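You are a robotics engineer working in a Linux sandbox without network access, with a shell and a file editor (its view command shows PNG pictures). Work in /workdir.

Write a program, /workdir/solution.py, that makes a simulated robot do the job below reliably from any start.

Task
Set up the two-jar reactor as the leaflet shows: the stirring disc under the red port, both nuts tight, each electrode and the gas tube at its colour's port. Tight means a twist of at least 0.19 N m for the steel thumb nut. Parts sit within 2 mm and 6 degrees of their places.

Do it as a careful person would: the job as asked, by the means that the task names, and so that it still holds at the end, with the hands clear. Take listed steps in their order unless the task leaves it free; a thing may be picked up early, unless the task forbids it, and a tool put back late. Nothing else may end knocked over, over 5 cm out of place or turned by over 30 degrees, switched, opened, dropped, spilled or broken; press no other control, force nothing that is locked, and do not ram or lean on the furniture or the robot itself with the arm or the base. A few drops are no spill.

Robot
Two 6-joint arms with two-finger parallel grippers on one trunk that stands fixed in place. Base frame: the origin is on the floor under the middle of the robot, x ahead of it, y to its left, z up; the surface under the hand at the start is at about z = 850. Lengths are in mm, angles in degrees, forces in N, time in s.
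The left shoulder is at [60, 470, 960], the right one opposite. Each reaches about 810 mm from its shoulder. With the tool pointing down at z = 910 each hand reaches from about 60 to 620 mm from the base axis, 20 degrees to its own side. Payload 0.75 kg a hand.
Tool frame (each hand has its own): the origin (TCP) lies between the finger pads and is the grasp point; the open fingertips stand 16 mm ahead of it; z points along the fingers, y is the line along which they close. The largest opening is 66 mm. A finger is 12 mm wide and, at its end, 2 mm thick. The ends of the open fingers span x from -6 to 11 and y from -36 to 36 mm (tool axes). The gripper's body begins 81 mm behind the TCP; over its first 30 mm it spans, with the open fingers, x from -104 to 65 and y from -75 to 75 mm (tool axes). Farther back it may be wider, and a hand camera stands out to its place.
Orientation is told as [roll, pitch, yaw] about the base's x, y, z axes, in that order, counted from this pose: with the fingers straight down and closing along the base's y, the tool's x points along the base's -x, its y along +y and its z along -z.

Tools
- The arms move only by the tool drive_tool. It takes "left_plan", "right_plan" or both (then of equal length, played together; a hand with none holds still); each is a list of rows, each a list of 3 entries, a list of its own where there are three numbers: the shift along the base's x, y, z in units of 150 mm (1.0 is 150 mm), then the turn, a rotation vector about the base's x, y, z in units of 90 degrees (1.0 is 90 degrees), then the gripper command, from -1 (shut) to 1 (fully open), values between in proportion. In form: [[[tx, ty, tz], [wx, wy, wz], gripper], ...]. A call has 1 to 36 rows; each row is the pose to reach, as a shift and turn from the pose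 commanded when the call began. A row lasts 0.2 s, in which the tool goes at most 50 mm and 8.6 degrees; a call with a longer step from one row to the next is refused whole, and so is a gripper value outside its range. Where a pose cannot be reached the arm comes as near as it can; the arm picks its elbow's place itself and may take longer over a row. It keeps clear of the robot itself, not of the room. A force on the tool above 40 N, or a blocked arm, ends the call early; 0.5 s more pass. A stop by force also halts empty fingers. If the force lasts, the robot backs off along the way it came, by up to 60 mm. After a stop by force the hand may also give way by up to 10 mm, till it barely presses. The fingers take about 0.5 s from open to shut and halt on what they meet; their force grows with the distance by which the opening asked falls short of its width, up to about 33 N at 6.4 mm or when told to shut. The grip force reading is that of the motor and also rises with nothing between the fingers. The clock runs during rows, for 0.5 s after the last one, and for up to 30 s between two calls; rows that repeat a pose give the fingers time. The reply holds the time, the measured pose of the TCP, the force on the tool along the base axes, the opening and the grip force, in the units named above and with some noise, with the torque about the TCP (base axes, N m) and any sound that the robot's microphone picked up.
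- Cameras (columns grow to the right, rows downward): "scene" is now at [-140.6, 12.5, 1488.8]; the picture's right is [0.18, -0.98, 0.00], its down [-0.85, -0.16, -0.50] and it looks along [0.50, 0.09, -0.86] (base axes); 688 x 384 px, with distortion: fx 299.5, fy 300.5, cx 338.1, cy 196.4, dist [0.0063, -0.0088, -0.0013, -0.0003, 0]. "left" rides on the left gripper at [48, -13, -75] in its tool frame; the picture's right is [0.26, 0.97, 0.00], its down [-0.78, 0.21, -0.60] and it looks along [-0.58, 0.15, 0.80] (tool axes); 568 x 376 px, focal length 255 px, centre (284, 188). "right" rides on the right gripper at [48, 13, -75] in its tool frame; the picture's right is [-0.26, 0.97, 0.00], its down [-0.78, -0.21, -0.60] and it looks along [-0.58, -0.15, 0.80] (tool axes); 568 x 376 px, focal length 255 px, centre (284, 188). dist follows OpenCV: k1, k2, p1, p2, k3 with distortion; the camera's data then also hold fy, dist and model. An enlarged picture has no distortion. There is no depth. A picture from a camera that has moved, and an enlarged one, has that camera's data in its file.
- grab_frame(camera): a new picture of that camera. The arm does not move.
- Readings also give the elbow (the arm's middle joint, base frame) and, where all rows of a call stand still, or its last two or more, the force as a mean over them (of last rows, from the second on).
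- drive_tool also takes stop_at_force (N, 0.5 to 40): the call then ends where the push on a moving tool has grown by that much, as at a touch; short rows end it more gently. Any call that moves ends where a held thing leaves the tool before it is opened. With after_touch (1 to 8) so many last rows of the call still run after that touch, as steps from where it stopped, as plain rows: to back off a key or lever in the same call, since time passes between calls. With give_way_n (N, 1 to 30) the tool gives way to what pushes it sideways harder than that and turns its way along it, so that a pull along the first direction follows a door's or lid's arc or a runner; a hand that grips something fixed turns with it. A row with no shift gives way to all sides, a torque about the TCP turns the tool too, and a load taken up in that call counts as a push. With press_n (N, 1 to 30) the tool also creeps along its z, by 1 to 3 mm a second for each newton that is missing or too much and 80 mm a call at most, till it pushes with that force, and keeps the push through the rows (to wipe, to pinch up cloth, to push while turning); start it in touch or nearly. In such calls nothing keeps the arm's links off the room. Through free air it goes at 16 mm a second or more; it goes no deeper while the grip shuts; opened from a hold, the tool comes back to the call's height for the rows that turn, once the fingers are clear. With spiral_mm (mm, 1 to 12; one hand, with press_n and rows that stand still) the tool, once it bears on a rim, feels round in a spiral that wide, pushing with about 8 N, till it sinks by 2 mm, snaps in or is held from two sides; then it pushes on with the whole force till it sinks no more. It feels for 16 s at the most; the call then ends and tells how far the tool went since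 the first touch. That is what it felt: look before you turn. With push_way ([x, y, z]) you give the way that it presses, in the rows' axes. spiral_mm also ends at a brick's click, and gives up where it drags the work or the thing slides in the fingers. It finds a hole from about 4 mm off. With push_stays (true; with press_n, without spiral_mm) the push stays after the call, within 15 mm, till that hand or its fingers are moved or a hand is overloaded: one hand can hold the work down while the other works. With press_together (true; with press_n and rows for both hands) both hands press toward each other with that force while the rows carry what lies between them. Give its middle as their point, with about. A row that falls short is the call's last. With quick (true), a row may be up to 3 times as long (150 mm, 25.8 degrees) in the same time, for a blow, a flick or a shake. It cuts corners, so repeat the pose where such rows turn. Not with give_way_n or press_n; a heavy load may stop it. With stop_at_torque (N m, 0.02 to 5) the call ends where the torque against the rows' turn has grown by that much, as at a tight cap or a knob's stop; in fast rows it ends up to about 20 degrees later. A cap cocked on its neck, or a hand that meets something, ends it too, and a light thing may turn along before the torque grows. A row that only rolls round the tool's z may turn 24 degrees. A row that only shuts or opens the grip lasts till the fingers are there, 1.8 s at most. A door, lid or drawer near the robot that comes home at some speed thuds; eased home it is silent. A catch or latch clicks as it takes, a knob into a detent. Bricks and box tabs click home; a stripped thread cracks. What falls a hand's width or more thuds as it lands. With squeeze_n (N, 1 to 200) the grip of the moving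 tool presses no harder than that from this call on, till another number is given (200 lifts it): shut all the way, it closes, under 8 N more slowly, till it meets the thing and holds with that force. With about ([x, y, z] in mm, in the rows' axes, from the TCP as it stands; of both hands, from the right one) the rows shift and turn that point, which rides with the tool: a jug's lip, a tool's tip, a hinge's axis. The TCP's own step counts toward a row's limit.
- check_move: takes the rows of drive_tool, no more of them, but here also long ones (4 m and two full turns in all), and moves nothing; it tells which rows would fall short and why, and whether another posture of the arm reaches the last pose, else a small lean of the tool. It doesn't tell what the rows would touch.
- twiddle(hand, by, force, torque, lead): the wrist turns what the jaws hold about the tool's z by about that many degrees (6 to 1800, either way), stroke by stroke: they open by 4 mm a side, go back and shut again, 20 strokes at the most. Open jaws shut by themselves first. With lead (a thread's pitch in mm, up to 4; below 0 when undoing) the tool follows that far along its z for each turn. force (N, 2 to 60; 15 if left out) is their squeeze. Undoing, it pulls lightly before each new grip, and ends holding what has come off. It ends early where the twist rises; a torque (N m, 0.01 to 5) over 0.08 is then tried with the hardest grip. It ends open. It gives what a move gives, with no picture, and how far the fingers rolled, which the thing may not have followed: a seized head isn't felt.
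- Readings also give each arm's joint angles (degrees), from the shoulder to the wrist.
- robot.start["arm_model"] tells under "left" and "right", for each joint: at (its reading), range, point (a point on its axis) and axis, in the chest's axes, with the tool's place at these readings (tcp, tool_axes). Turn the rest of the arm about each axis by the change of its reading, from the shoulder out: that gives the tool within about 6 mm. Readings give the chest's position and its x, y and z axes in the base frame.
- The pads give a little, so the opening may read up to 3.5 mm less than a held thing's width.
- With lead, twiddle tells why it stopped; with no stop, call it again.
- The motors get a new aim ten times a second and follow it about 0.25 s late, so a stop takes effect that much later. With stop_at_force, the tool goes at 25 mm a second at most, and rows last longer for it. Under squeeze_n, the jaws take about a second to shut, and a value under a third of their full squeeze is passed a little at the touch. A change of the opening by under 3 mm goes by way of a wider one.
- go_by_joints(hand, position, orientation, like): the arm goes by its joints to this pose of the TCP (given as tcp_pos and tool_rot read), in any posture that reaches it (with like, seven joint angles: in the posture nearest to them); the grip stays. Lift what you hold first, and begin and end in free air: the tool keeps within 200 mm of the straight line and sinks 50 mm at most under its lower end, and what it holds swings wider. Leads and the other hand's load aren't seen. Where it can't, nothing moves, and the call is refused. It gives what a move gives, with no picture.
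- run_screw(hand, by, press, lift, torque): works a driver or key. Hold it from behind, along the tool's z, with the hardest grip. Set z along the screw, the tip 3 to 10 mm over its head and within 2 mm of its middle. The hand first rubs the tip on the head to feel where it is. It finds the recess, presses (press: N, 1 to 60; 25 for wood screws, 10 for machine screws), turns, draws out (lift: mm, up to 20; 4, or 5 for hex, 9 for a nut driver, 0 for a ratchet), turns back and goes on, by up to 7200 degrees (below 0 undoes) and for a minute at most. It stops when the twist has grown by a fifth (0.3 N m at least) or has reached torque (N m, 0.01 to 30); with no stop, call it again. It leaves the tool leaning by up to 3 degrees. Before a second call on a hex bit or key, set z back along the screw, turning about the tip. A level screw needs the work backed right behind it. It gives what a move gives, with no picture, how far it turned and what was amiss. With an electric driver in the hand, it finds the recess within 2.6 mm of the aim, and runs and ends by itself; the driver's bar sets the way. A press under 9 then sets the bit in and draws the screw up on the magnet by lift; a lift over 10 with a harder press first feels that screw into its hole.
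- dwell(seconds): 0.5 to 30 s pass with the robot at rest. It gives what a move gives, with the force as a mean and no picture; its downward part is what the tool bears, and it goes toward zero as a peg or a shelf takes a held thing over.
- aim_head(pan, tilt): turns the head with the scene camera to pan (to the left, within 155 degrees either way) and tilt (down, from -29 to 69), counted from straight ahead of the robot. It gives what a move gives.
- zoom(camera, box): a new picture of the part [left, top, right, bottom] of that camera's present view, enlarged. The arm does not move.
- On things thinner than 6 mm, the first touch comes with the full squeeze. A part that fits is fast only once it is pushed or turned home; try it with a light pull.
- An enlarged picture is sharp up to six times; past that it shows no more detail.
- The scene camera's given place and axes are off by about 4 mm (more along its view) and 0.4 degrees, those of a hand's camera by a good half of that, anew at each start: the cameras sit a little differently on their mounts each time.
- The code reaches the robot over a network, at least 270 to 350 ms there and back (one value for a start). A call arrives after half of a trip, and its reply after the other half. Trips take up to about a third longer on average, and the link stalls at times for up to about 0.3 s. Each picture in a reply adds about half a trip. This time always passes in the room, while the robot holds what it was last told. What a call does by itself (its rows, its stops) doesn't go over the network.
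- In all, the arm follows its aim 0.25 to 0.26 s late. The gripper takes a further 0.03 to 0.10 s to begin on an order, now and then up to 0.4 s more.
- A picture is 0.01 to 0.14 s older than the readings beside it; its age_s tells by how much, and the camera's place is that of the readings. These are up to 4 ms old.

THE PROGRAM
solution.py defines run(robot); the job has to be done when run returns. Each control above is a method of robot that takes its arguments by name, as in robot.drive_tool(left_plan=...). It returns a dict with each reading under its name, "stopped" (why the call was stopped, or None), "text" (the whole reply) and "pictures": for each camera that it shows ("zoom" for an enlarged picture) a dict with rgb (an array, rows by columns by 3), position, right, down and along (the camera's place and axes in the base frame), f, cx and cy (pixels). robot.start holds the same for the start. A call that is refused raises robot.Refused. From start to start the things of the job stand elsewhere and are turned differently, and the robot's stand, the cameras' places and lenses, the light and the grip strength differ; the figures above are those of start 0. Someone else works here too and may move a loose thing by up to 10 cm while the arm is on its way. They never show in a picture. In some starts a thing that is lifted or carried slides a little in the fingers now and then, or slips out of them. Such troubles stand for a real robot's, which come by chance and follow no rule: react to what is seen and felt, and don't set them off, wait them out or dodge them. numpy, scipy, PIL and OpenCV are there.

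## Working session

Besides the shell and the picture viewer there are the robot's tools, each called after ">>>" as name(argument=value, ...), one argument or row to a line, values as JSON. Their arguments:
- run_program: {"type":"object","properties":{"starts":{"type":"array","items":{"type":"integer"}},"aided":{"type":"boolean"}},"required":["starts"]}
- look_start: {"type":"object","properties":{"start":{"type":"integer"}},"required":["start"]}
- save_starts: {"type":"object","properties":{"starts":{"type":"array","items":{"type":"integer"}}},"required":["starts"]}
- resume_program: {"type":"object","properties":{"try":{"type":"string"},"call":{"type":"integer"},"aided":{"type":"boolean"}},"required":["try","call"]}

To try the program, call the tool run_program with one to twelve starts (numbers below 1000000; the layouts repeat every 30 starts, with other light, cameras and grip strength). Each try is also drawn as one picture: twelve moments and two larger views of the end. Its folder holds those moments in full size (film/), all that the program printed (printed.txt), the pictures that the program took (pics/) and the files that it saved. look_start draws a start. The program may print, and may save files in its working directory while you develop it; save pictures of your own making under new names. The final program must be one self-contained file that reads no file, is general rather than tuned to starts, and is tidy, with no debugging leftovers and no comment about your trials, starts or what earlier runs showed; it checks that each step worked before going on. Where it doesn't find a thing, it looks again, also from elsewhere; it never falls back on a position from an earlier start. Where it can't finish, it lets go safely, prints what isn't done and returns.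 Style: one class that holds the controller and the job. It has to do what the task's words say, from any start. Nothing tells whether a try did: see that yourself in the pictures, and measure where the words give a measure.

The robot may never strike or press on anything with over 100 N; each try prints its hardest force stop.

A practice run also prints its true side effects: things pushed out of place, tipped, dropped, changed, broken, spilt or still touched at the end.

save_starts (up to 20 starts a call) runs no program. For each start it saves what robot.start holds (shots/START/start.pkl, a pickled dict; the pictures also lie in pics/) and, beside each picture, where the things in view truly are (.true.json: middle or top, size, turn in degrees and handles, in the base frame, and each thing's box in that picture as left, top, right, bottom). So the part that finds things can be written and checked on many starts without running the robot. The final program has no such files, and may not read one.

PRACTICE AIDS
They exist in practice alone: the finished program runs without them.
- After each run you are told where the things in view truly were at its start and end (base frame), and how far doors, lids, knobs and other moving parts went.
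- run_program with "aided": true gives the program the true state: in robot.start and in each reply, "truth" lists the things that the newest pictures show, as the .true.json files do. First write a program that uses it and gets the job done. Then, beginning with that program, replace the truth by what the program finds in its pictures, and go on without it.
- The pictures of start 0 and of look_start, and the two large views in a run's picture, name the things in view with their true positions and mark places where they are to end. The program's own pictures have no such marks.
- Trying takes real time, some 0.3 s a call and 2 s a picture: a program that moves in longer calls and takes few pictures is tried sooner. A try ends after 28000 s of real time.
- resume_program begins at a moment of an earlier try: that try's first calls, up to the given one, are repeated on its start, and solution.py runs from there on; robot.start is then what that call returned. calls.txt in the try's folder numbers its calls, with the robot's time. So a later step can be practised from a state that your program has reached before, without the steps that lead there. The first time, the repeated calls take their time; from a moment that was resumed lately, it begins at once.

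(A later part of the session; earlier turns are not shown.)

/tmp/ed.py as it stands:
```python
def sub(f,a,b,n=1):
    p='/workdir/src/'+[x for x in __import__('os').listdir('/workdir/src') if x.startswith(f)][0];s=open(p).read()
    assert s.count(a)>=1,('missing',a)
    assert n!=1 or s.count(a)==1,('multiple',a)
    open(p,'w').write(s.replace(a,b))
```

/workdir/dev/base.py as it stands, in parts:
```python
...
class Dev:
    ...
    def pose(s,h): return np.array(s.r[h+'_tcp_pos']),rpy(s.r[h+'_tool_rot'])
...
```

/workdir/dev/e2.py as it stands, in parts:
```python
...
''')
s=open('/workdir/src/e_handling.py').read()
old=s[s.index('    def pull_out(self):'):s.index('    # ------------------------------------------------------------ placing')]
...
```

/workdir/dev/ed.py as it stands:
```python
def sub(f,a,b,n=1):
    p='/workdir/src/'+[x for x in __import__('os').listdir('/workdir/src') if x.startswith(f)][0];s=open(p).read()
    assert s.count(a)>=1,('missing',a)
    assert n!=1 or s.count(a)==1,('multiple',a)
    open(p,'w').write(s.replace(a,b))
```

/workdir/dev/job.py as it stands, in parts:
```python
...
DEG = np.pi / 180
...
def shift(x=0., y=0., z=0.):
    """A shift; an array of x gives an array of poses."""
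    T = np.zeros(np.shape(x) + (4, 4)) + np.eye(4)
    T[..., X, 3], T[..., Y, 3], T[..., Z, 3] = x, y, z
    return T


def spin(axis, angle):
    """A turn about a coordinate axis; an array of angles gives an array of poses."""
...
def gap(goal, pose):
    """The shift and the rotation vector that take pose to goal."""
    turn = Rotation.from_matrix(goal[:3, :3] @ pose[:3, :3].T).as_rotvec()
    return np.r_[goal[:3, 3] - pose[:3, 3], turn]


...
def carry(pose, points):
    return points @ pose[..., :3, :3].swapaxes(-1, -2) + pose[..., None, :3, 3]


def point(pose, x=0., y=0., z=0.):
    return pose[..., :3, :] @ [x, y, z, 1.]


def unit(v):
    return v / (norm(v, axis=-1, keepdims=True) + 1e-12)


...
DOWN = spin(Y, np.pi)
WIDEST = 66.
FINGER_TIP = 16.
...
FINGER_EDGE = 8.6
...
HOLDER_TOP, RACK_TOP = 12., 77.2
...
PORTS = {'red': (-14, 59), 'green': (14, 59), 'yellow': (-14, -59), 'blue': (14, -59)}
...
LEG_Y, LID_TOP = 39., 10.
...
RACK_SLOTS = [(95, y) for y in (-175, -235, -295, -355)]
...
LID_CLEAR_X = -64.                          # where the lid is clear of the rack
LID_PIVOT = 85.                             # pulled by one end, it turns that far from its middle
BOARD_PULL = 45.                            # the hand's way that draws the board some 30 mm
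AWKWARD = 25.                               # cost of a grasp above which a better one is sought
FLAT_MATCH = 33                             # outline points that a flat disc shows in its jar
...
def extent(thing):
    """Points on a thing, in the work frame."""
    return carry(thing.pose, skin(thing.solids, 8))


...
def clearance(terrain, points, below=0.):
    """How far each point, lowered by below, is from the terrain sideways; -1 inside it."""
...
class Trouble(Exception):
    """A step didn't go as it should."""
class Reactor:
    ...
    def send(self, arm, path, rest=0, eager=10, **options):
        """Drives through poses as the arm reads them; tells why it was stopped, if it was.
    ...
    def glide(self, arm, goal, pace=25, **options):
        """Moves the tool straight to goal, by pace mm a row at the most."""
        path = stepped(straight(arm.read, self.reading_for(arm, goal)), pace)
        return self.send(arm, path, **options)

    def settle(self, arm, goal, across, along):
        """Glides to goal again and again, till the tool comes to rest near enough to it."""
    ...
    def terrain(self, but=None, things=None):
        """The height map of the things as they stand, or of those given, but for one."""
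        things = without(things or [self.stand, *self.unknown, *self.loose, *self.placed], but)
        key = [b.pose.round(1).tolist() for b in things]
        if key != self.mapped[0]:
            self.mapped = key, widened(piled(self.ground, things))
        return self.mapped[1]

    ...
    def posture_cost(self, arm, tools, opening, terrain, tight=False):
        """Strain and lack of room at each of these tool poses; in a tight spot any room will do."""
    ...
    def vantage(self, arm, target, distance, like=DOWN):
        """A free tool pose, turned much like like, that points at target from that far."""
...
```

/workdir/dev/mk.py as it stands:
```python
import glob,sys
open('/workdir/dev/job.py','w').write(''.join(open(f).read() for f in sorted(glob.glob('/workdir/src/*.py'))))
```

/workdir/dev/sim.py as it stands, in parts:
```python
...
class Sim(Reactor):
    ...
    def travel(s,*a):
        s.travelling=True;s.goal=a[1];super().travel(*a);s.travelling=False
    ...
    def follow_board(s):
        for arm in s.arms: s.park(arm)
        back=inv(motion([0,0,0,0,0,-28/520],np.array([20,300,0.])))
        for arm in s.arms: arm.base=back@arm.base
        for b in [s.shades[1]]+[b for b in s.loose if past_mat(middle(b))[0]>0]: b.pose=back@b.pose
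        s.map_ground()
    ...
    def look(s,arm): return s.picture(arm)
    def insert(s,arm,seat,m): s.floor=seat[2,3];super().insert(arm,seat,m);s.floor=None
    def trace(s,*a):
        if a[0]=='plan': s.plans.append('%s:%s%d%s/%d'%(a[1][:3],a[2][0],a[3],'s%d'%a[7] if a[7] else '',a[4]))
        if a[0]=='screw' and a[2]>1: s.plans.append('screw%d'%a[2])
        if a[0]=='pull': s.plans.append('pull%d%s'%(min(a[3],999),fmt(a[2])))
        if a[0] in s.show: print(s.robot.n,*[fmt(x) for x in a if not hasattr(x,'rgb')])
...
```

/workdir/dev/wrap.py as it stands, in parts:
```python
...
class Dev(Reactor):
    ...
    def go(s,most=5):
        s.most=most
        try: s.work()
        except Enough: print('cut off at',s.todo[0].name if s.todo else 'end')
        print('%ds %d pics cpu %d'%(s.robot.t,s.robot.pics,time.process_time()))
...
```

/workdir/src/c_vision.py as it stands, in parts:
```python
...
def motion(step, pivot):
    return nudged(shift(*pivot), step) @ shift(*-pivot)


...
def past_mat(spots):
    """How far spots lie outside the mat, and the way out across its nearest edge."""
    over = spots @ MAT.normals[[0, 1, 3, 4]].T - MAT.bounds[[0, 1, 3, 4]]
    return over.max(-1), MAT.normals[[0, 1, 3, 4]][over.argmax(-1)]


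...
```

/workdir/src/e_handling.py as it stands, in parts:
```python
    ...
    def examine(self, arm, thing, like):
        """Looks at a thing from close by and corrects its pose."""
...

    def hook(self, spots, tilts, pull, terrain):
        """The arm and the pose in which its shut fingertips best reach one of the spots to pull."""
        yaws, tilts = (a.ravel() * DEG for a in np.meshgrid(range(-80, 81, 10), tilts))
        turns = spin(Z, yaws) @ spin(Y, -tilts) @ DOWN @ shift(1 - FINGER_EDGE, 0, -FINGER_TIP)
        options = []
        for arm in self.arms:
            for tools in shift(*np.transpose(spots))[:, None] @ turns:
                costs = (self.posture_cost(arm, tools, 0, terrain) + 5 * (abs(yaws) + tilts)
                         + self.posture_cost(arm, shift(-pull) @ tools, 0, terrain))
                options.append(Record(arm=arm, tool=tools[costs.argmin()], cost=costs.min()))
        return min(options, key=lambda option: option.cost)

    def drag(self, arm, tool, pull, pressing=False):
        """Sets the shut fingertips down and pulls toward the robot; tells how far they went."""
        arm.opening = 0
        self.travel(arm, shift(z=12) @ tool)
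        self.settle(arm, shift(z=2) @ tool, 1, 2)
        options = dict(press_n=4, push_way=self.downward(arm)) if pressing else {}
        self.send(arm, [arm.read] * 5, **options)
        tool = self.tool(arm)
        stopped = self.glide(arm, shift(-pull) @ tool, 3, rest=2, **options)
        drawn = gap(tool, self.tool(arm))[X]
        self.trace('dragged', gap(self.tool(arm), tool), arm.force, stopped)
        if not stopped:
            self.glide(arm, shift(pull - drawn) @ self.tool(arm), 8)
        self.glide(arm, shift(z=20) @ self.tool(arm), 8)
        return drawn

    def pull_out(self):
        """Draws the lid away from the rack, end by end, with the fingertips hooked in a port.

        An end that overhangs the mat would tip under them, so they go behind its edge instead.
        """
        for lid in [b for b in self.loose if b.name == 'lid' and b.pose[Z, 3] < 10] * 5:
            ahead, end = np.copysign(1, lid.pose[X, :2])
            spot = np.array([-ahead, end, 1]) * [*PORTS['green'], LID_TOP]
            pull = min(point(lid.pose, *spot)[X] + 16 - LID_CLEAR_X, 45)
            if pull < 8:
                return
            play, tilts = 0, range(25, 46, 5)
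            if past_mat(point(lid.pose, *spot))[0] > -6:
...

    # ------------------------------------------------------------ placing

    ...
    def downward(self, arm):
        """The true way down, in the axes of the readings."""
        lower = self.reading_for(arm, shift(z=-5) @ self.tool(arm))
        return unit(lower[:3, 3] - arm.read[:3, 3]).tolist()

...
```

>>> run_program(
  starts=[22,43,25,40],
  aided=true,
)

```text
start 22: the program ran to its end; ended at 316 s after 182 calls; force stops 0; side effects: none; picture: runs/040_start22/film.png
truly, at the start (base frame, mm): cell jar middle [379.0, 233.0, 891.0], turned 129.0 degrees; sealing collar middle [413.0, 548.0, 857.0], turned -113.0 degrees; cell jar middle [505.0, 240.0, 891.0], turned -90.0 degrees; sealing collar middle [376.0, 340.0, 863.0], turned -82.0 degrees; cell lid middle [393.0, -205.0, 861.0], turned -90.0 degrees; bushing middle [523.0, 388.0, 865.0], turned 167.0 degrees; bushing middle [354.0, 64.0, 865.0], turned 128.0 degrees; working electrode middle [530.0, -295.0, 912.0], turned -90.0 degrees; reference electrode middle [530.0, -115.0, 912.0], turned -90.0 degrees; counter electrode middle [530.0, -175.0, 912.0], turned -90.0 degrees; gas tube middle [530.0, -235.0, 915.0], turned -90.0 degrees; salt bridge middle [472.0, -205.0, 930.0], turned -90.0 degrees; steel thumb nut middle [502.0, 168.0, 862.0], turned 0.0 degrees; steel thumb nut middle [511.0, -27.0, 862.0], turned 5.0 degrees; notebook middle [480.0, -645.0, 856.0], turned -94.0 degrees; jar stand middle [435.0, 60.0, 913.0], turned -90.0 degrees
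truly, at the end (base frame, mm): cell jar middle [373.0, 232.0, 891.0], turned 127.0 degrees; sealing collar middle [413.0, 548.0, 857.0], turned -113.0 degrees; cell jar middle [499.0, 234.0, 891.0], turned -92.0 degrees; sealing collar middle [374.0, 339.0, 863.0], turned -84.0 degrees; cell lid middle [350.0, -209.0, 861.0], turned -94.0 degrees; bushing middle [523.0, 381.0, 865.0], turned 164.0 degrees; bushing middle [351.0, -20.0, 865.0], turned -30.0 degrees; working electrode middle [502.0, -301.0, 912.0], turned -93.0 degrees; reference electrode middle [509.0, -121.0, 912.0], turned -92.0 degrees; counter electrode middle [507.0, -181.0, 912.0], turned -92.0 degrees; gas tube middle [504.0, -241.0, 915.0], turned -92.0 degrees; salt bridge middle [448.0, -209.0, 930.0], turned -92.0 degrees; steel thumb nut middle [493.0, 162.0, 862.0], turned -2.0 degrees; steel thumb nut middle [357.0, 19.0, 862.0], turned -33.0 degrees; jar stand middle [421.0, 57.0, 913.0], turned -92.0 degrees; set-up board middle [441.0, 56.0, 891.0], turned -92.0 degrees
survey 68s 42 pics cpu 13 missing []
Mishap: the nut is not where it was.
cut off at jar
315s 81 pics cpu 37

start 43: the program ran to its end; ended at 201 s after 111 calls; force stops 0; side effects: none; picture: runs/040_start43/film.png
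truly, at the start (base frame, mm): cell jar middle [407.0, 190.0, 891.0], turned -90.0 degrees; sealing collar middle [449.0, 304.0, 863.0], turned -91.0 degrees; cell jar middle [492.0, 195.0, 891.0], turned 100.0 degrees; sealing collar middle [377.0, 387.0, 863.0], turned -51.0 degrees; stirring disc middle [455.0, 362.0, 861.0], turned -90.0 degrees; cell lid middle [373.0, -244.0, 861.0], turned -88.0 degrees; bushing middle [547.0, 174.0, 865.0], turned -1.0 degrees; bushing middle [352.0, 222.0, 865.0], turned 48.0 degrees; bushing middle [370.0, -50.0, 865.0], turned -140.0 degrees; working electrode middle [530.0, -345.0, 912.0], turned -90.0 degrees; reference electrode middle [530.0, -165.0, 912.0], turned -90.0 degrees; counter electrode middle [530.0, -225.0, 912.0], turned -90.0 degrees; gas tube middle [530.0, -285.0, 915.0], turned -90.0 degrees; salt bridge middle [472.0, -255.0, 930.0], turned -90.0 degrees; steel thumb nut middle [507.0, 17.0, 862.0], turned -87.0 degrees; steel thumb nut middle [511.0, -114.0, 862.0], turned 106.0 degrees
truly, at the end (base frame, mm): cell jar middle [399.0, 188.0, 891.0], turned -93.0 degrees; sealing collar middle [447.0, 300.0, 863.0], turned -93.0 degrees; cell jar middle [485.0, 189.0, 891.0], turned 98.0 degrees; sealing collar middle [379.0, 386.0, 863.0], turned -54.0 degrees; stirring disc middle [456.0, 358.0, 861.0], turned -93.0 degrees; cell lid middle [345.0, -244.0, 861.0], turned -90.0 degrees; bushing middle [539.0, 166.0, 865.0], turned -4.0 degrees; bushing middle [346.0, 223.0, 865.0], turned 46.0 degrees; bushing middle [351.0, -50.0, 865.0], turned -143.0 degrees; working electrode middle [498.0, -352.0, 912.0], turned -93.0 degrees; reference electrode middle [506.0, -172.0, 912.0], turned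 -92.0 degrees; counter electrode middle [504.0, -232.0, 912.0], turned -92.0 degrees; gas tube middle [501.0, -292.0, 915.0], turned -93.0 degrees; salt bridge middle [444.0, -259.0, 930.0], turned -93.0 degrees; steel thumb nut middle [357.0, 11.0, 862.0], turned -74.0 degrees; steel thumb nut middle [352.0, -110.0, 862.0], turned 153.0 degrees
survey 62s 34 pics cpu 12 missing [] red(94,-358):3mm,0deg blue(94,-297):3mm,0deg bridge(36,-267):3mm,0deg
cut off at jar
201s 46 pics cpu 20

start 25: the program ran to its end; ended at 225 s after 139 calls; force stops 1, the hardest at 40 N; side effects: none; picture: runs/040_start25/film.png
truly, at the start (base frame, mm): cell jar middle [292.0, 218.0, 891.0], turned 104.0 degrees; sealing collar middle [442.0, 465.0, 857.0], turned 114.0 degrees; cell jar middle [405.0, 190.0, 891.0], turned -90.0 degrees; sealing collar middle [378.0, 291.0, 863.0], turned -72.0 degrees; stirring disc middle [307.0, 439.0, 855.0], turned 11.0 degrees; cell lid middle [315.0, -343.0, 861.0], turned -81.0 degrees; bushing middle [268.0, -103.0, 865.0], turned -143.0 degrees; bushing middle [259.0, -64.0, 865.0], turned 164.0 degrees; bushing middle [395.0, -50.0, 865.0], turned 27.0 degrees; working electrode middle [430.0, -345.0, 912.0], turned -90.0 degrees; reference electrode middle [430.0, -165.0, 912.0], turned -90.0 degrees; counter electrode middle [430.0, -225.0, 912.0], turned -90.0 degrees; gas tube middle [430.0, -285.0, 915.0], turned -90.0 degrees; salt bridge middle [372.0, -255.0, 930.0], turned -90.0 degrees; steel thumb nut middle [430.0, 115.0, 862.0], turned -90.0 degrees; steel thumb nut middle [405.0, -97.0, 862.0], turned 100.0 degrees
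truly, at the end (base frame, mm): cell jar middle [292.0, 218.0, 891.0], turned 104.0 degrees; sealing collar middle [442.0, 465.0, 857.0], turned 114.0 degrees; cell jar middle [405.0, 190.0, 891.0], turned -90.0 degrees; sealing collar middle [378.0, 291.0, 863.0], turned -72.0 degrees; stirring disc middle [307.0, 439.0, 855.0], turned 11.0 degrees; cell lid middle [277.0, -322.0, 861.0], turned -88.0 degrees; bushing middle [268.0, -103.0, 865.0], turned -143.0 degrees; bushing middle [259.0, -64.0, 865.0], turned 164.0 degrees; working electrode middle [430.0, -345.0, 912.0], turned -90.0 degrees; reference electrode middle [430.0, -165.0, 912.0], turned -90.0 degrees; counter electrode middle [430.0, -225.0, 912.0], turned -90.0 degrees; gas tube middle [430.0, -285.0, 915.0], turned -90.0 degrees; salt bridge middle [372.0, -255.0, 930.0], turned -90.0 degrees; steel thumb nut middle [430.0, 115.0, 862.0], turned -90.0 degrees; steel thumb nut middle [271.0, 10.0, 862.0], turned -154.0 degrees; jar stand middle [335.0, 10.0, 913.0], turned -90.0 degrees
survey 61s 33 pics cpu 13 missing []
cut off at jar
225s 60 pics cpu 20

start 40: the program ran to its end; ended at 239 s after 138 calls; force stops 0; side effects: none; picture: runs/040_start40/film.png
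truly, at the start (base frame, mm): cell jar middle [407.0, 240.0, 891.0], turned -90.0 degrees; sealing collar middle [391.0, 438.0, 863.0], turned -178.0 degrees; cell jar middle [505.0, 240.0, 891.0], turned -90.0 degrees; sealing collar middle [477.0, 460.0, 862.0], turned 5.0 degrees; stirring disc middle [446.0, 336.0, 861.0], turned 149.0 degrees; cell lid middle [401.0, -263.0, 861.0], turned 101.0 degrees; bushing middle [529.0, 348.0, 865.0], turned -33.0 degrees; bushing middle [589.0, -118.0, 859.0], turned -81.0 degrees; working electrode middle [530.0, -295.0, 912.0], turned -90.0 degrees; reference electrode middle [530.0, -115.0, 912.0], turned -90.0 degrees; counter electrode middle [530.0, -175.0, 912.0], turned -90.0 degrees; gas tube middle [530.0, -235.0, 915.0], turned -90.0 degrees; salt bridge middle [472.0, -205.0, 930.0], turned -90.0 degrees; steel thumb nut middle [530.0, 165.0, 862.0], turned -90.0 degrees; steel thumb nut middle [530.0, -45.0, 862.0], turned -90.0 degrees; notebook middle [480.0, -645.0, 856.0], turned -94.0 degrees
truly, at the end (base frame, mm): cell jar middle [401.0, 238.0, 891.0], turned -93.0 degrees; sealing collar middle [395.0, 437.0, 863.0], turned 179.0 degrees; cell jar middle [499.0, 234.0, 891.0], turned -93.0 degrees; sealing collar middle [480.0, 456.0, 861.0], turned 6.0 degrees; stirring disc middle [445.0, 332.0, 861.0], turned 147.0 degrees; cell lid middle [348.0, -269.0, 861.0], turned 87.0 degrees; bushing middle [572.0, -240.0, 859.0], turned 4.0 degrees; bushing middle [528.0, 340.0, 865.0], turned -35.0 degrees; bushing middle [350.0, -59.0, 865.0], turned -169.0 degrees; working electrode middle [500.0, -302.0, 912.0], turned -92.0 degrees; reference electrode middle [508.0, -122.0, 912.0], turned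 -92.0 degrees; counter electrode middle [505.0, -182.0, 912.0], turned -92.0 degrees; gas tube middle [503.0, -242.0, 915.0], turned -93.0 degrees; salt bridge middle [446.0, -209.0, 930.0], turned -93.0 degrees; steel thumb nut middle [521.0, 158.0, 862.0], turned -93.0 degrees; steel thumb nut middle [356.0, -21.0, 862.0], turned -17.0 degrees
survey 60s 37 pics cpu 12 missing [] collar(42,399):2mm,11deg
cut off at jar
238s 57 pics cpu 21
```

```bash
cd /workdir/runs; for s in 22 43 25 40; do echo == $s; awk '/checkpoint/{f=1} f' 040_start$s/log.txt | grep -v checkpoint | cut -c1-190; done; grep -i force 040_start25/calls.log | cut -c1-400
```

```text
== 22
55 69s pull right [-55.0 -323.7 27.9 180.0 25.0 160.0] 3.97 24.89
57 76s look r sc 0.69 n 163 [0.3 0.0 0.0 -0.0 -0.1 0.0]
58 76s see_lid sc 0.95 n 433 [-0.3 -0.9 -0.0 -0.0 -0.0 -0.2] True [-41.4 -265.5 0.1 -0.1 -0.3 -0.1] 0.90
63 87s dragged [-19.9 -2.7 0.4 0.2 -0.7 0.0] [6.3 0.8 5.1] None
67 92s look r sc 0.71 n 191 [0.1 0.0 -0.0 0.0 -0.0 -0.0]
68 92s see_lid sc 0.94 n 486 [0.8 -3.5 0.1 0.0 0.1 0.4] True [-52.3 -268.2 0.2 -0.1 -0.2 -7.6] 0.90
68 92s pull right [-58.3 -207.8 27.8 180.0 25.0 180.0] 2.25 21.61
70 95s look r sc 0.71 n 236 [0.1 -0.1 -0.1 -0.0 -0.0 -0.0]
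71 95s see_lid sc 0.97 n 509 [0.1 0.8 0.3 0.0 0.0 -0.0] True [-52.2 -267.4 0.5 -0.1 -0.2 -7.6] 0.90
78 110s dragged [-13.6 -5.5 -0.5 0.1 -0.8 -0.8] [4.2 2.6 6.3] None
82 115s look r sc 0.68 n 234 [0.0 0.0 -0.1 0.0 -0.0 0.0]
83 115s see_lid sc 0.94 n 514 [2.3 -1.2 -0.1 0.0 0.1 -0.9] True [-57.8 -268.0 0.4 -0.0 -0.1 -3.1] 0.90
83 115s pull right [-68.5 -208.3 28.1 180.0 25.0 180.0] 2.25 11.34
85 117s look r sc 0.65 n 218 [0.0 -0.0 -0.1 0.0 -0.0 0.0]
86 117s see_lid sc 0.97 n 511 [-0.0 -0.1 0.1 -0.0 0.1 -0.0] True [-57.9 -268.1 0.5 -0.0 -0.1 -3.1] 0.90
94 134s dragged [-7.5 -2.9 -3.1 -0.2 -0.0 -0.0] [5.8 3.7 4.1] None
98 138s look r sc 0.68 n 228 [-0.0 0.0 -0.0 0.0 -0.0 0.0]
99 138s see_lid sc 0.96 n 513 [2.6 -1.1 0.3 -0.0 0.0 -1.5] True [-59.7 -269.0 0.8 -0.1 -0.1 -1.6] 0.90
99 138s plan nut left -35 15.32 [76.9 -86.1 -0.0 -0.0 -0.0 -0.0] [-64.0 -120.0 0.0 0.0 0.0 165.0] 0
102 150s look l sc 0.91 n 470 [2.9 -2.2 2.3 -0.0 -0.0 -0.2]
103 150s see_nut sc 0.05 n 91 [1.0 1.1 -0.0 -0.0 0.0 0.0] False [77.9 -85.1 -0.0 -0.0 -0.0 -0.0] 0.64
105 153s look l sc 0.82 n 943 [0.6 -0.4 -0.0 -0.0 -0.0 -0.1]
106 153s see_nut sc 0.12 n 89 [1.1 9.4 -0.0 -0.0 0.0 -0.0] False [78.1 -76.8 -0.0 -0.0 0.0 -0.0] 0.64
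106 153s trouble the nut is not where it was
106 153s truth [('jar', '[-56.0 173.0 35.0]', 0), ('collar', '[-22.0 488.0 1.0]', 0), ('jar', '[70.0 180.0 35.0]', 0), ('collar', '[-59.0 280.0 7.0]', 0), ('lid', '[-60.0 -269.0 5.0]', 0), (
108 160s slid sc 0.66 n 829 [0.1 0.0 0.0 0.0 0.0 0.0] sc 0.66 n 827 [0.1 0.0 0.0 0.0 0.0 0.1]
110 168s look r sc 0.75 n 325 [-0.3 0.3 -0.0 0.2 0.0 0.1]
111 168s see_nut sc 0.39 n 93 [1.4 -1.9 -0.0 -0.0 -0.0 -0.0] False [-38.6 -209.5 10.8 -0.0 -0.0 -0.0] 0.72
112 168s see_nut sc 0.29 n 94 [-0.9 1.9 -0.0 -0.0 -0.0 -0.0] False [-70.0 -316.9 10.8 -0.0 -0.0 -0.0] 0.66
113 168s see_nut sc 0.41 n 94 [2.7 -0.4 -0.0 0.0 0.0 0.0] False [-40.5 -319.9 10.9 0.0 0.0 0.0] 0.66
114 168s see_nut sc 0.35 n 94 [2.1 -0.1 -0.0 0.0 -0.0 0.5] False [-47.4 -330.9 23.6 0.0 90.0 60.5] 0.58
115 168s see_nut sc 0.36 n 94 [2.3 -1.8 -0.0 -0.0 0.0 0.4] False [-73.3 -329.9 23.6 -179.3 90.0 -118.9] 0.55
116 168s see_nut sc 0.41 n 43 [1.8 -3.0 0.1 0.0 0.0 -0.6] False [-3.2 -423.0 6.8 179.1 90.0 178.5] 0.51
117 168s see_nut sc 0.59 n 106 [-3.2 -9.3 -0.0 0.0 -0.0 12.6] False [-114.8 -100.2 6.7 6.1 90.0 76.2] 0.47
120 187s look r sc 0.74 n 1311 [-0.5 0.0 0.1 -0.0 0.1 0.0]
121 187s see_nut sc 0.91 n 94 [-1.2 0.0 0.0 0.0 0.0 0.0] True [64.8 -32.0 0.0 0.0 0.0 0.0] 0.70
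121 187s pull right [128.6 -325.0 76.2 180.0 0.0 180.0] 6.98 45.00
123 196s look r sc 0.69 n 49 [0.6 0.0 0.2 0.0 -0.0 -0.0]
132 216s dragged [-36.0 -9.0 -2.7 0.1 -1.0 -1.5] [16.9 4.5 -2.8] None
136 223s slid sc 0.18 n 830 [-0.1 -0.0 -0.0 -0.0 0.0 0.0] sc 0.66 n 842 [-13.5 -2.7 0.0 0.0 0.0 -2.4]
136 223s plan bushing right 10 32.88 [156.9 -176.6 -6.0 0.1 0.1 2.4] [-64.0 -80.0 0.0 0.0 0.0 60.0] -20
139 234s look r sc 0.68 n 560 [-1.2 0.2 0.5 0.2 0.2 0.0]
140 234s see_bushing sc 0.84 n 126 [0.2 -0.9 -0.1 0.1 0.0 -0.0] True [157.1 -177.5 -6.1 0.2 0.1 2.4] 0.51
143 238s see_bushing sc 0.89 n 123 [0.0 -0.2 -0.2 -0.0 -0.0 0.0] True [157.1 -177.8 -6.3 0.1 0.1 2.4] 0.51
148 247s grip [-0.1 -0.6 2.3 -0.1 0.1 0.0] 16.20
152 258s held sc 0.91 n 108 [0.1 -0.1 1.3 -0.0 0.1 -0.0] sc 0.92 n 108 [-0.0 -0.2 1.4 -0.0 0.1 -0.0]
153 258s look r sc 0.78 n 405 [0.4 -1.2 -0.8 -0.1 0.0 0.0]
158 268s plan nut left 20 12.77 [64.8 -32.0 0.0 0.0 0.0 0.0] [-64.0 -40.0 0.0 0.0 0.0 -60.0] -8
161 280s look l sc 0.86 n 379 [-0.4 0.2 -0.4 0.0 0.1 -0.1]
162 280s see_nut sc 0.70 n 93 [-0.2 -0.4 0.1 -0.0 0.0 -0.0] True [64.6 -32.4 0.1 0.0 0.1 0.0] 0.70
165 284s see_nut sc 0.59 n 92 [-0.1 -0.1 0.0 0.0 0.0 -0.0] True [64.5 -32.5 0.1 0.0 0.1 -0.0] 0.70
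170 294s grip [1.3 -0.2 0.2 -0.1 -0.3 0.3] 25.10
173 300s held sc 0.67 n 75 [0.5 -0.2 0.7 -0.6 1.8 -0.8] sc 0.69 n 75 [0.4 0.1 1.1 -0.2 2.3 -0.9]
174 300s look l sc 0.75 n 507 [0.4 0.1 0.8 0.0 0.0 -0.1]
== 43
46 63s plan nut left 30 4.80 [72.5 7.4 0.0 0.0 0.0 -0.0] [-64.0 0.0 0.0 0.0 0.0 0.0] 0
49 76s look l sc 0.88 n 381 [-0.0 -0.1 -0.7 -0.1 0.1 0.0]
50 76s see_nut sc 0.67 n 93 [-0.6 -0.2 0.1 0.0 -0.0 -0.0] True [71.9 7.2 0.1 0.0 0.0 -0.0] 0.75
53 80s see_nut sc 0.65 n 93 [-1.0 0.6 0.0 -0.0 0.1 0.0] True [70.8 7.8 0.1 0.0 0.1 0.0] 0.75
59 92s grip [-0.0 0.6 0.0 0.1 -0.1 0.0] 24.70
62 97s held sc 0.73 n 77 [-1.0 0.1 -0.1 0.0 0.8 0.0] sc 0.71 n 78 [-1.1 0.1 -0.1 0.0 0.9 0.0]
63 97s look l sc 0.71 n 342 [-0.4 0.7 0.1 -0.0 0.1 0.0]
68 108s pull right [128.6 -265.0 76.2 180.0 0.0 180.0] 9.71 45.00
71 120s look r sc 0.96 n 54 [-0.7 0.6 -0.6 0.0 0.0 -0.0]
78 136s dragged [-34.0 -11.2 -2.8 -0.2 -0.8 -1.9] [19.9 4.1 -3.2] None
82 143s slid sc 0.19 n 747 [-0.1 -0.1 0.0 -0.0 0.0 -0.0] sc 0.79 n 789 [-15.7 -2.8 0.0 -0.0 -0.0 -2.6]
82 143s plan nut left 50 131.75 [76.8 -123.5 0.1 0.0 0.0 0.0] [-64.0 -120.0 0.0 0.0 0.0 -30.0] 4
84 152s look l sc 0.73 n 240 [-0.1 -0.7 -0.1 -0.0 0.1 -0.1]
85 152s see_nut sc 0.71 n 95 [-0.8 -0.6 0.4 -0.1 -0.1 -0.0] True [76.0 -124.1 0.5 -0.1 -0.1 -0.0] 0.84
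88 156s see_nut sc 0.69 n 93 [0.1 1.0 0.1 -0.1 0.0 -0.0] True [76.1 -123.1 0.5 -0.1 -0.1 -0.0] 0.84
101 181s grip [0.8 0.2 -1.9 -0.3 -0.1 0.3] 25.00
104 190s held sc 0.74 n 85 [-0.8 0.6 -0.5 1.2 -1.2 1.7] sc 0.76 n 85 [-1.2 0.7 -0.4 1.1 -1.1 1.5]
105 190s look l sc 0.70 n 420 [-0.4 0.1 0.4 -0.0 0.1 -0.1]
== 25
45 62s pull right [39.1 -438.6 16.5 180.0 0.0 180.0] 0.00 45
47 67s look r sc 0.82 n 87 [0.2 -0.1 0.8 -0.0 -0.0 0.0]
48 67s see_lid sc 0.94 n 484 [-0.1 1.0 0.3 -0.0 -0.1 -0.3] True [-19.5 -352.9 0.5 -0.2 -0.1 9.3] 0.44
53 82s dragged [-48.7 0.2 2.5 -0.3 -0.8 -0.3] [4.2 -0.5 1.4] None
57 87s look r sc 0.82 n 97 [0.0 0.0 -0.1 -0.0 -0.1 0.0]
58 87s see_lid sc 0.20 n 468 [12.0 10.6 -0.1 0.1 0.1 -4.3] False [-28.0 -343.1 0.4 -0.1 -0.0 -8.8] 0.44
60 90s look r sc 0.83 n 101 [-0.2 -0.1 0.1 -0.0 -0.0 -0.0]
61 90s see_lid sc 0.92 n 425 [26.2 10.1 0.4 -0.0 -0.2 -18.0] True [-13.7 -343.7 0.9 -0.1 -0.3 -22.5] 0.44
61 90s pull right [-5.5 -283.6 28.3 180.0 30.0 170.0] 3.70 45
63 94s look r sc 0.88 n 89 [0.1 0.2 0.2 -0.0 -0.0 0.0]
64 94s see_lid sc 0.89 n 431 [0.3 0.2 0.3 0.0 0.0 -0.0] True [-13.3 -343.5 1.1 -0.1 -0.3 -22.5] 0.44
69 108s dragged [-37.2 -0.3 1.0 0.7 -1.4 -0.6] [6.3 0.7 6.1] None
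73 112s look r sc 0.89 n 107 [0.4 0.0 -0.3 0.0 -0.0 0.0]
74 112s see_lid sc 0.86 n 512 [3.0 -3.2 -0.2 -0.1 0.1 1.9] True [-31.5 -341.0 0.9 -0.2 -0.2 -5.8] 0.44
74 112s pull right [-39.4 -280.9 28.4 180.0 25.0 170.0] 3.11 40.52
76 115s look r sc 0.89 n 102 [0.1 0.0 -0.1 -0.0 -0.0 0.0]
77 115s see_lid sc 0.89 n 508 [-0.0 -0.2 0.1 0.0 0.0 0.0] True [-31.5 -341.2 1.0 -0.2 -0.1 -5.7] 0.44
84 131s dragged [-34.3 -2.0 -2.3 -0.1 -0.5 -0.2] [5.9 0.1 5.1] None
88 136s look r sc 0.88 n 111 [-0.0 0.1 -0.1 -0.0 -0.0 0.0]
89 136s see_lid sc 0.89 n 475 [4.5 4.3 0.1 0.1 0.1 0.4] True [-47.2 -337.3 1.1 -0.1 -0.0 8.3] 0.44
89 136s pull right [9.2 -424.4 17.3 180.0 0.0 170.0] 0.87 27.46
91 140s look r sc 0.86 n 107 [-0.0 -0.0 -0.2 -0.0 -0.0 0.0]
92 140s see_lid sc 0.82 n 427 [0.9 -0.4 -0.3 0.0 0.0 0.2] True [-46.3 -337.7 0.8 -0.1 0.0 8.5] 0.44
99 156s dragged [-30.5 -1.3 3.3 -0.1 -0.8 -0.1] [4.3 -0.3 0.4] None
103 161s look r sc 0.86 n 113 [-0.1 -0.0 -0.0 -0.0 -0.0 -0.0]
104 161s see_lid sc 0.95 n 494 [6.8 4.6 0.1 0.1 -0.1 -5.2] True [-51.2 -334.0 0.9 -0.0 -0.1 -4.7] 0.44
104 161s pull right [-60.3 -274.1 28.5 180.0 25.0 180.0] 2.76 19.59
106 165s look r sc 0.80 n 139 [0.1 0.1 -0.2 -0.0 0.0 0.0]
107 165s see_lid sc 0.93 n 514 [-0.3 0.4 0.4 -0.1 0.0 0.0] True [-51.5 -333.6 1.2 -0.1 -0.1 -4.6] 0.44
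112 176s dragged [-13.7 -1.6 0.1 0.7 -0.8 -0.4] [4.9 0.5 5.8] None
116 181s look r sc 0.76 n 150 [0.0 0.1 -0.1 -0.0 -0.0 0.0]
117 181s see_lid sc 0.90 n 512 [1.7 1.3 0.0 0.0 0.1 0.7] True [-58.0 -332.1 1.2 -0.1 -0.0 1.5] 0.44
117 181s plan nut right -15 4.20 [69.8 -106.7 -0.0 -0.0 0.0 -0.0] [-64.0 0.0 0.0 0.0 0.0 180.0] 0
119 188s look r sc 0.74 n 530 [-0.6 1.0 -0.1 -0.0 0.1 -0.0]
120 188s see_nut sc 0.69 n 89 [0.1 0.2 0.1 0.0 0.0 -0.0] True [69.9 -106.5 0.1 -0.0 0.1 -0.0] 0.72
123 193s see_nut sc 0.61 n 89 [-0.2 -0.2 0.0 0.0 0.1 -0.0] True [69.6 -106.7 0.1 0.0 0.2 -0.0] 0.72
129 204s grip [0.1 0.6 0.1 0.3 0.0 -0.2] 25.00
133 214s held sc 0.57 n 78 [-0.0 0.0 0.5 0.1 -0.8 0.0] sc 0.55 n 79 [-0.2 -0.0 0.8 0.0 -3.8 0.0]
134 214s look r sc 0.73 n 176 [-0.1 -0.3 0.1 -0.0 0.0 0.1]
== 40
49 60s pull right [-35.6 -382.8 27.6 180.0 25.0 160.0] 4.79 44.26
51 70s look r sc 0.87 n 108 [-0.3 -0.3 -0.2 -0.0 -0.0 0.0]
52 70s see_lid sc 0.97 n 430 [-0.5 -0.7 0.1 -0.1 -0.3 -0.2] True [-33.7 -322.9 0.1 0.1 0.4 -169.2] 0.82
57 83s dragged [-38.2 -2.2 -0.0 0.4 -0.8 -0.2] [7.4 0.7 4.3] None
61 88s look r sc 0.83 n 118 [-0.0 0.0 -0.0 -0.0 -0.0 -0.0]
62 88s see_lid sc 0.97 n 492 [4.7 -4.4 0.3 0.1 0.1 -2.4] True [-51.4 -328.6 0.5 -0.0 0.3 173.2] 0.82
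62 88s pull right [-58.3 -268.3 28.1 180.0 25.0 170.0] 3.07 21.61
64 91s look r sc 0.86 n 121 [-0.0 0.1 -0.1 -0.0 -0.0 0.0]
65 91s see_lid sc 0.98 n 507 [-0.3 0.1 0.2 0.0 0.1 0.0] True [-51.7 -328.5 0.7 -0.0 0.2 173.2] 0.82
70 102s dragged [-14.6 -3.4 0.3 0.1 -0.8 -0.3] [7.4 3.2 5.9] None
74 107s look r sc 0.84 n 122 [0.0 0.0 -0.0 -0.0 -0.0 0.0]
75 107s see_lid sc 0.96 n 492 [1.7 -0.7 0.0 0.1 0.1 0.8] True [-58.6 -328.6 0.7 -0.1 0.1 179.8] 0.82
75 107s plan nut left 45 17.19 [96.0 -104.4 0.0 -0.0 0.1 0.0] [-64.0 -80.0 0.0 0.0 0.0 0.0] 0
78 117s look l sc 0.71 n 296 [0.4 -2.6 0.6 0.1 0.1 -0.2]
79 117s see_nut sc 0.70 n 93 [-0.7 -1.2 0.2 0.0 0.0 -0.0] True [95.4 -105.5 0.2 0.0 0.1 -0.0] 0.60
82 121s see_nut sc 0.56 n 93 [0.5 0.0 -0.1 0.1 0.0 -0.0] True [95.8 -105.5 0.1 0.1 0.1 -0.0] 0.60
86 129s grip [-0.2 -0.0 -0.7 -0.1 0.2 -0.1] 24.30
90 140s held sc 0.66 n 67 [-0.7 0.3 -0.5 -0.1 -0.3 0.0] sc 0.80 n 74 [-2.9 0.1 0.1 -0.2 0.1 -0.0]
91 140s look l sc 0.75 n 276 [-0.4 -0.2 0.4 0.1 0.0 -0.1]
97 151s pull right [128.6 -325.0 76.2 180.0 0.0 180.0] 7.01 45.00
100 163s look r sc 1.00 n 54 [-0.7 0.9 -0.5 -0.0 0.1 -0.0]
109 183s dragged [-35.9 -9.7 1.8 0.1 -1.2 -1.6] [18.2 4.9 -2.0] None
113 190s slid sc 0.16 n 750 [-0.1 -0.0 -0.0 -0.0 0.0 -0.0] sc 0.83 n 762 [-13.7 -3.4 -0.0 -0.0 0.0 -2.6]
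113 190s plan bushing right 35 20.21 [174.7 -165.4 -6.0 0.1 -0.1 2.6] [-64.0 -120.0 0.0 0.0 0.0 -15.0] 12
115 196s look r sc 0.75 n 50 [-0.9 0.8 0.5 0.0 -0.0 0.1]
116 196s see_bushing sc 0.88 n 129 [1.4 -0.6 0.2 0.0 -0.1 -0.0] True [176.2 -166.0 -5.8 0.1 -0.2 2.6] 0.50
119 201s see_bushing sc 0.89 n 131 [-0.3 -0.8 0.1 -0.0 -0.1 -0.0] True [175.9 -166.8 -5.7 0.1 -0.2 2.6] 0.50
128 218s grip [-1.0 1.2 -0.2 0.4 -0.0 0.1] 16.00
132 229s held sc 0.91 n 108 [0.6 -0.1 0.2 0.2 -0.0 0.1] sc 0.90 n 108 [0.7 -0.1 0.2 0.2 -0.1 0.1]
133 229s look r sc 0.73 n 350 [1.2 -0.6 0.5 0.0 0.1 -0.1]
70 109.0 drive_tool {'right_plan': 1} stopped in row 1 (right hand): the force on the tool passed its limit at 40 N (the readings are from after the stop); the commanded pose is now the measured one | right joints allow a turn about the tool's z of: [70.0, -280.0] / stops so far: 1, the hardest at 40 N / stopped in row 1 (right hand): the force on the tool passed its limit at 40 N (the readings ar
```

```bash
cd /workdir/dev; cat > e4.py <<'E'
from ed import sub
s=open('/workdir/src/e_handling.py').read()
old=s[s.index('    def hook(self'):s.index('    # ------------------------------------------------------------ placing')]
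sub('e',old,'''    def hook(self, spots, tilts, pull, terrain):
        """The arm and the pose in which its shut fingertips best reach one of the spots to pull.

        The tool leans toward where it pulls, or the fingertips would dig in.
        """
        yaws, tilts = (a.ravel() * DEG for a in np.meshgrid(range(-70, 71, 10), tilts))
        turns = (spin(Z, np.arctan2(-pull[Y], -pull[X]) + yaws) @ spin(Y, -tilts) @ DOWN
                 @ shift(1 - FINGER_EDGE, 0, -FINGER_TIP))
        options = []
        for arm in self.arms:
            for tools in shift(*np.transpose(spots))[:, None] @ turns:
                costs = (self.posture_cost(arm, tools, 0, terrain) + 5 * (abs(yaws) + tilts)
                         + self.posture_cost(arm, shift(*pull) @ tools, 0, terrain))
                options.append(Record(arm=arm, tool=tools[costs.argmin()], cost=costs.min()))
        return min(options, key=lambda option: option.cost)

    def drag(self, arm, tool, pull, pressing=False):
        """Sets the shut fingertips down and pulls; tells how far they went."""
        arm.opening = 0
        self.travel(arm, shift(z=12) @ tool)
        self.settle(arm, shift(z=2) @ tool, 1, 2)
        options = dict(press_n=4, push_way=self.downward(arm)) if pressing else {}
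        self.send(arm, [arm.read] * 5, **options)
        tool = self.tool(arm)
        stopped = self.glide(arm, shift(*pull) @ tool, 4, rest=2, **options)
        drawn = gap(self.tool(arm), tool)[:3]
        self.trace('dragged', gap(self.tool(arm), tool), arm.force, stopped)
        if not (stopped or pressing):
            self.glide(arm, shift(*drawn - pull) @ self.tool(arm), 4)
        self.glide(arm, shift(z=20) @ self.tool(arm), 8)
        return drawn

    def pull_out(self):
        """Draws the lid away from the rack, with the shut fingertips hooked in its ports.

        An end that overhangs the mat would tip under them, so it is first towed in by the other.
        """
        for lid in [b for b in self.loose if b.name == 'lid' and b.pose[Z, 3] < 10] * 6:
            ports = carry(lid.pose, np.array([[*at, LID_TOP] for at in PORTS.values()]))
            ports = [min(end, key=lambda port: port[X]) for end in (ports[:2], ports[2:])]
            other, port = sorted(ports, key=lambda port: port[X])
            pull = np.array([max(LID_CLEAR_X - 16 - port[X], -45), 0, 0])
            if pull[X] > -8:
                return
            over, outward = past_mat(port)
            if over > -6:
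                other, port, pull = port, other, -min(over + 20, 45) * outward
                pull[X] += np.clip(LID_CLEAR_X - 16 - port[X], -20, 0)
            way = self.hook([port], range(25, 46, 5), pull, self.terrain(lid))
            self.trace('pull', way.arm.name, way.tool, way.cost, pull)
            if way.cost == np.inf:
                if clearance(self.terrain(things=[self.board]), extent(lid), -20).min() < 0:
                    raise Trouble('the lid lies under the rack')
                return
            before = lid.pose
            self.examine(way.arm, lid, way.tool)
            other, port = carry(lid.pose @ inv(before), np.array([other, port]))
            tool = shift(*port - point(before @ inv(lid.pose), *port)) @ way.tool
            drawn = self.drag(way.arm, tool, pull, True)
            swing = np.cross(unit(port - other), drawn)[Z] / LID_TRAIL
            lid.pose = motion(np.r_[drawn[:2], 0, 0, 0, swing], port) @ lid.pose
            self.examine(way.arm, lid, tool)

    def draw_board(self):
        """Draws the rack's end of the board a little nearer, away from what lies close by it."""
        between = (np.array(RACK_SLOTS[1:]) + RACK_SLOTS[:-1]) / 2
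        way = self.hook([(x + 26, y, RACK_TOP - 17) for x, y in between], (0, 5, 10, 15),
                        unit(BOARD_PULL), self.terrain())
        self.trace('pull', way.arm.name, way.tool, way.cost, BOARD_PULL)
        self.board_drawn = True
        if way.cost < np.inf:
            way.arm.opening = WIDEST
            self.travel(way.arm, self.vantage(way.arm, point(way.tool), 90, way.tool))
            self.look(way.arm)
            self.drag(way.arm, way.tool, BOARD_PULL)
            self.follow_board()

''')
sub('b',"""LID_PIVOT = 85.                             # pulled by one end, it turns that far from its middle
BOARD_PULL = 45.                            # the hand's way that draws the board some 30 mm
""","""LID_TRAIL = 135.                            # pulled by a port, it turns about a point that far off
BOARD_PULL = np.array([-51., 0, 0])         # the hand's way that draws the rack some 30 mm
""")
E
python3 e4.py; python3 mk.py; python3 fin.py | head -3; (python3 sim.py 4 16 > o1.txt 2>&1 &  python3 sim.py 25 22 > o2.txt 2>&1; wait); cat o1.txt o2.txt | grep -v '^A' | cut -c1-400
```

```text
used once ['run', '__init__']
unused in tool {'self'}
unused in rough_joints {'self'}
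== 4 [385.0  10.0]
pull2[-54.3 -271.1 27.7 -180.0 25.0 138.2] pull5[-43.2 -367.0 28.1 180.0 25.0 150.0] nut:r5/15 bus:r15/1 jar:l20/2 jar:l0/0 dis:l0/0 col:l25/2 col:l0/0 lid:r-20/4 nut:l-5/0 nut:r15/1 bus:l5/0 bus:l5/0 bus:r-40/38 gre:r-45/18 red:r-40/8 blu:r20/1 yel:r15/1 bri:r35/6 | calls 601 pics 163 t 1188 cpu 23
== 16 [385.0 110.0]
pull2[-48.0 -279.8 27.5 180.0 25.0 180.0] pull4[-80.0 -275.4 26.9 -180.0 40.0 90.0] pull3[-57.6 -371.1 27.6 180.0 25.0 170.0] bus:l25s24/29 nut:l-30/5 jar:l0/0 jar:l0/0 dis:l0/0 col:l-5/0 col:l0/0 lid:r-40/19 nut:l-5/0 nut:l15/1 screw3 bus:l0/0 bus:l5/0 bus:l5/0 gre:l-55/15 red:r-60/21 blu:r35/6 yel:r-40/8 bri:r-55/14 | calls 611 pics 167 t 1223 cpu 18
== 25 [335.0  10.0]
pull3[-43.0 -297.0 27.7 180.0 25.0 124.7] pull7[-33.4 -367.8 27.7 -180.0 25.0 140.0] pull2[-70.2 -250.0 27.7 180.0 25.0 180.0] nut:r-15/3 jar:l15/1 jar:l0/0 dis:l0/0 col:l15/1 col:l0/0 lid:r15/1 nut:l-5/0 nut:r10/0 bus:l10/0 bus:l-20/2 bus:r10/2 gre:r30/9 red:r30/6 blu:r10/0 yel:r10/0 bri:r30/4 | calls 588 pics 162 t 1135 cpu 14
== 22 [435.0  60.0]
pull3[-55.9 -324.0 27.7 180.0 25.0 170.0] pull2[-59.0 -207.9 27.7 180.0 25.0 180.0] pull22[128.6 -325.0 76.2 180.0 0.0 180.0] bus:r25s12/29 nut:l-35/17 jar:l15/1 jar:l0/0 dis:l0/0 col:l15/1 col:l0/0 lid:r40/8 nut:l15/1 nut:r15/1 screw3 bus:l-5/0 bus:l0/0 bus:l20/1 gre:r30/9 gre:l30/4 red:r-60/17 blu:r30/4 yel:r30/4 bri:r-50/11 | calls 640 pics 170 t 1277 cpu 21
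```

```bash
cd /workdir/dev; cat > e5.py <<'E'
from ed import sub
sub('e','''            other, port = carry(lid.pose @ inv(before), np.array([other, port]))
            tool = shift(*port - point(before @ inv(lid.pose), *port)) @ way.tool
''','''            other, port = carry(lid.pose @ inv(before), np.array([other, port]))
            tool = lid.pose @ inv(before) @ way.tool
''')
E
python3 e5.py; python3 mk.py; python3 fin.py | head -1; python3 sim.py 25 | cut -c1-200; cd ..; cp -r src src_bak7; cat > solution.py <<'E'
import sys; sys.path.insert(0,'/workdir/dev')
from wrap import *
def run(robot): Dev(robot).go()
E
```

```text
used once ['__init__', 'run']
== 25 [335.0  10.0]
A nut is tightened with 0.40 N m.
A nut is tightened with 0.40 N m.
All steps of the leaflet are done.
pull3[-43.0 -297.0 27.7 180.0 25.0 124.7] pull7[-33.4 -367.8 27.7 -180.0 25.0 140.0] pull2[-70.2 -250.0 27.7 180.0 25.0 180.0] nut:r-15/3 jar:l15/1 jar:l0/0 dis:l0/0 col:l15/1 col:l0/0 lid:r15/1 nut:l
```

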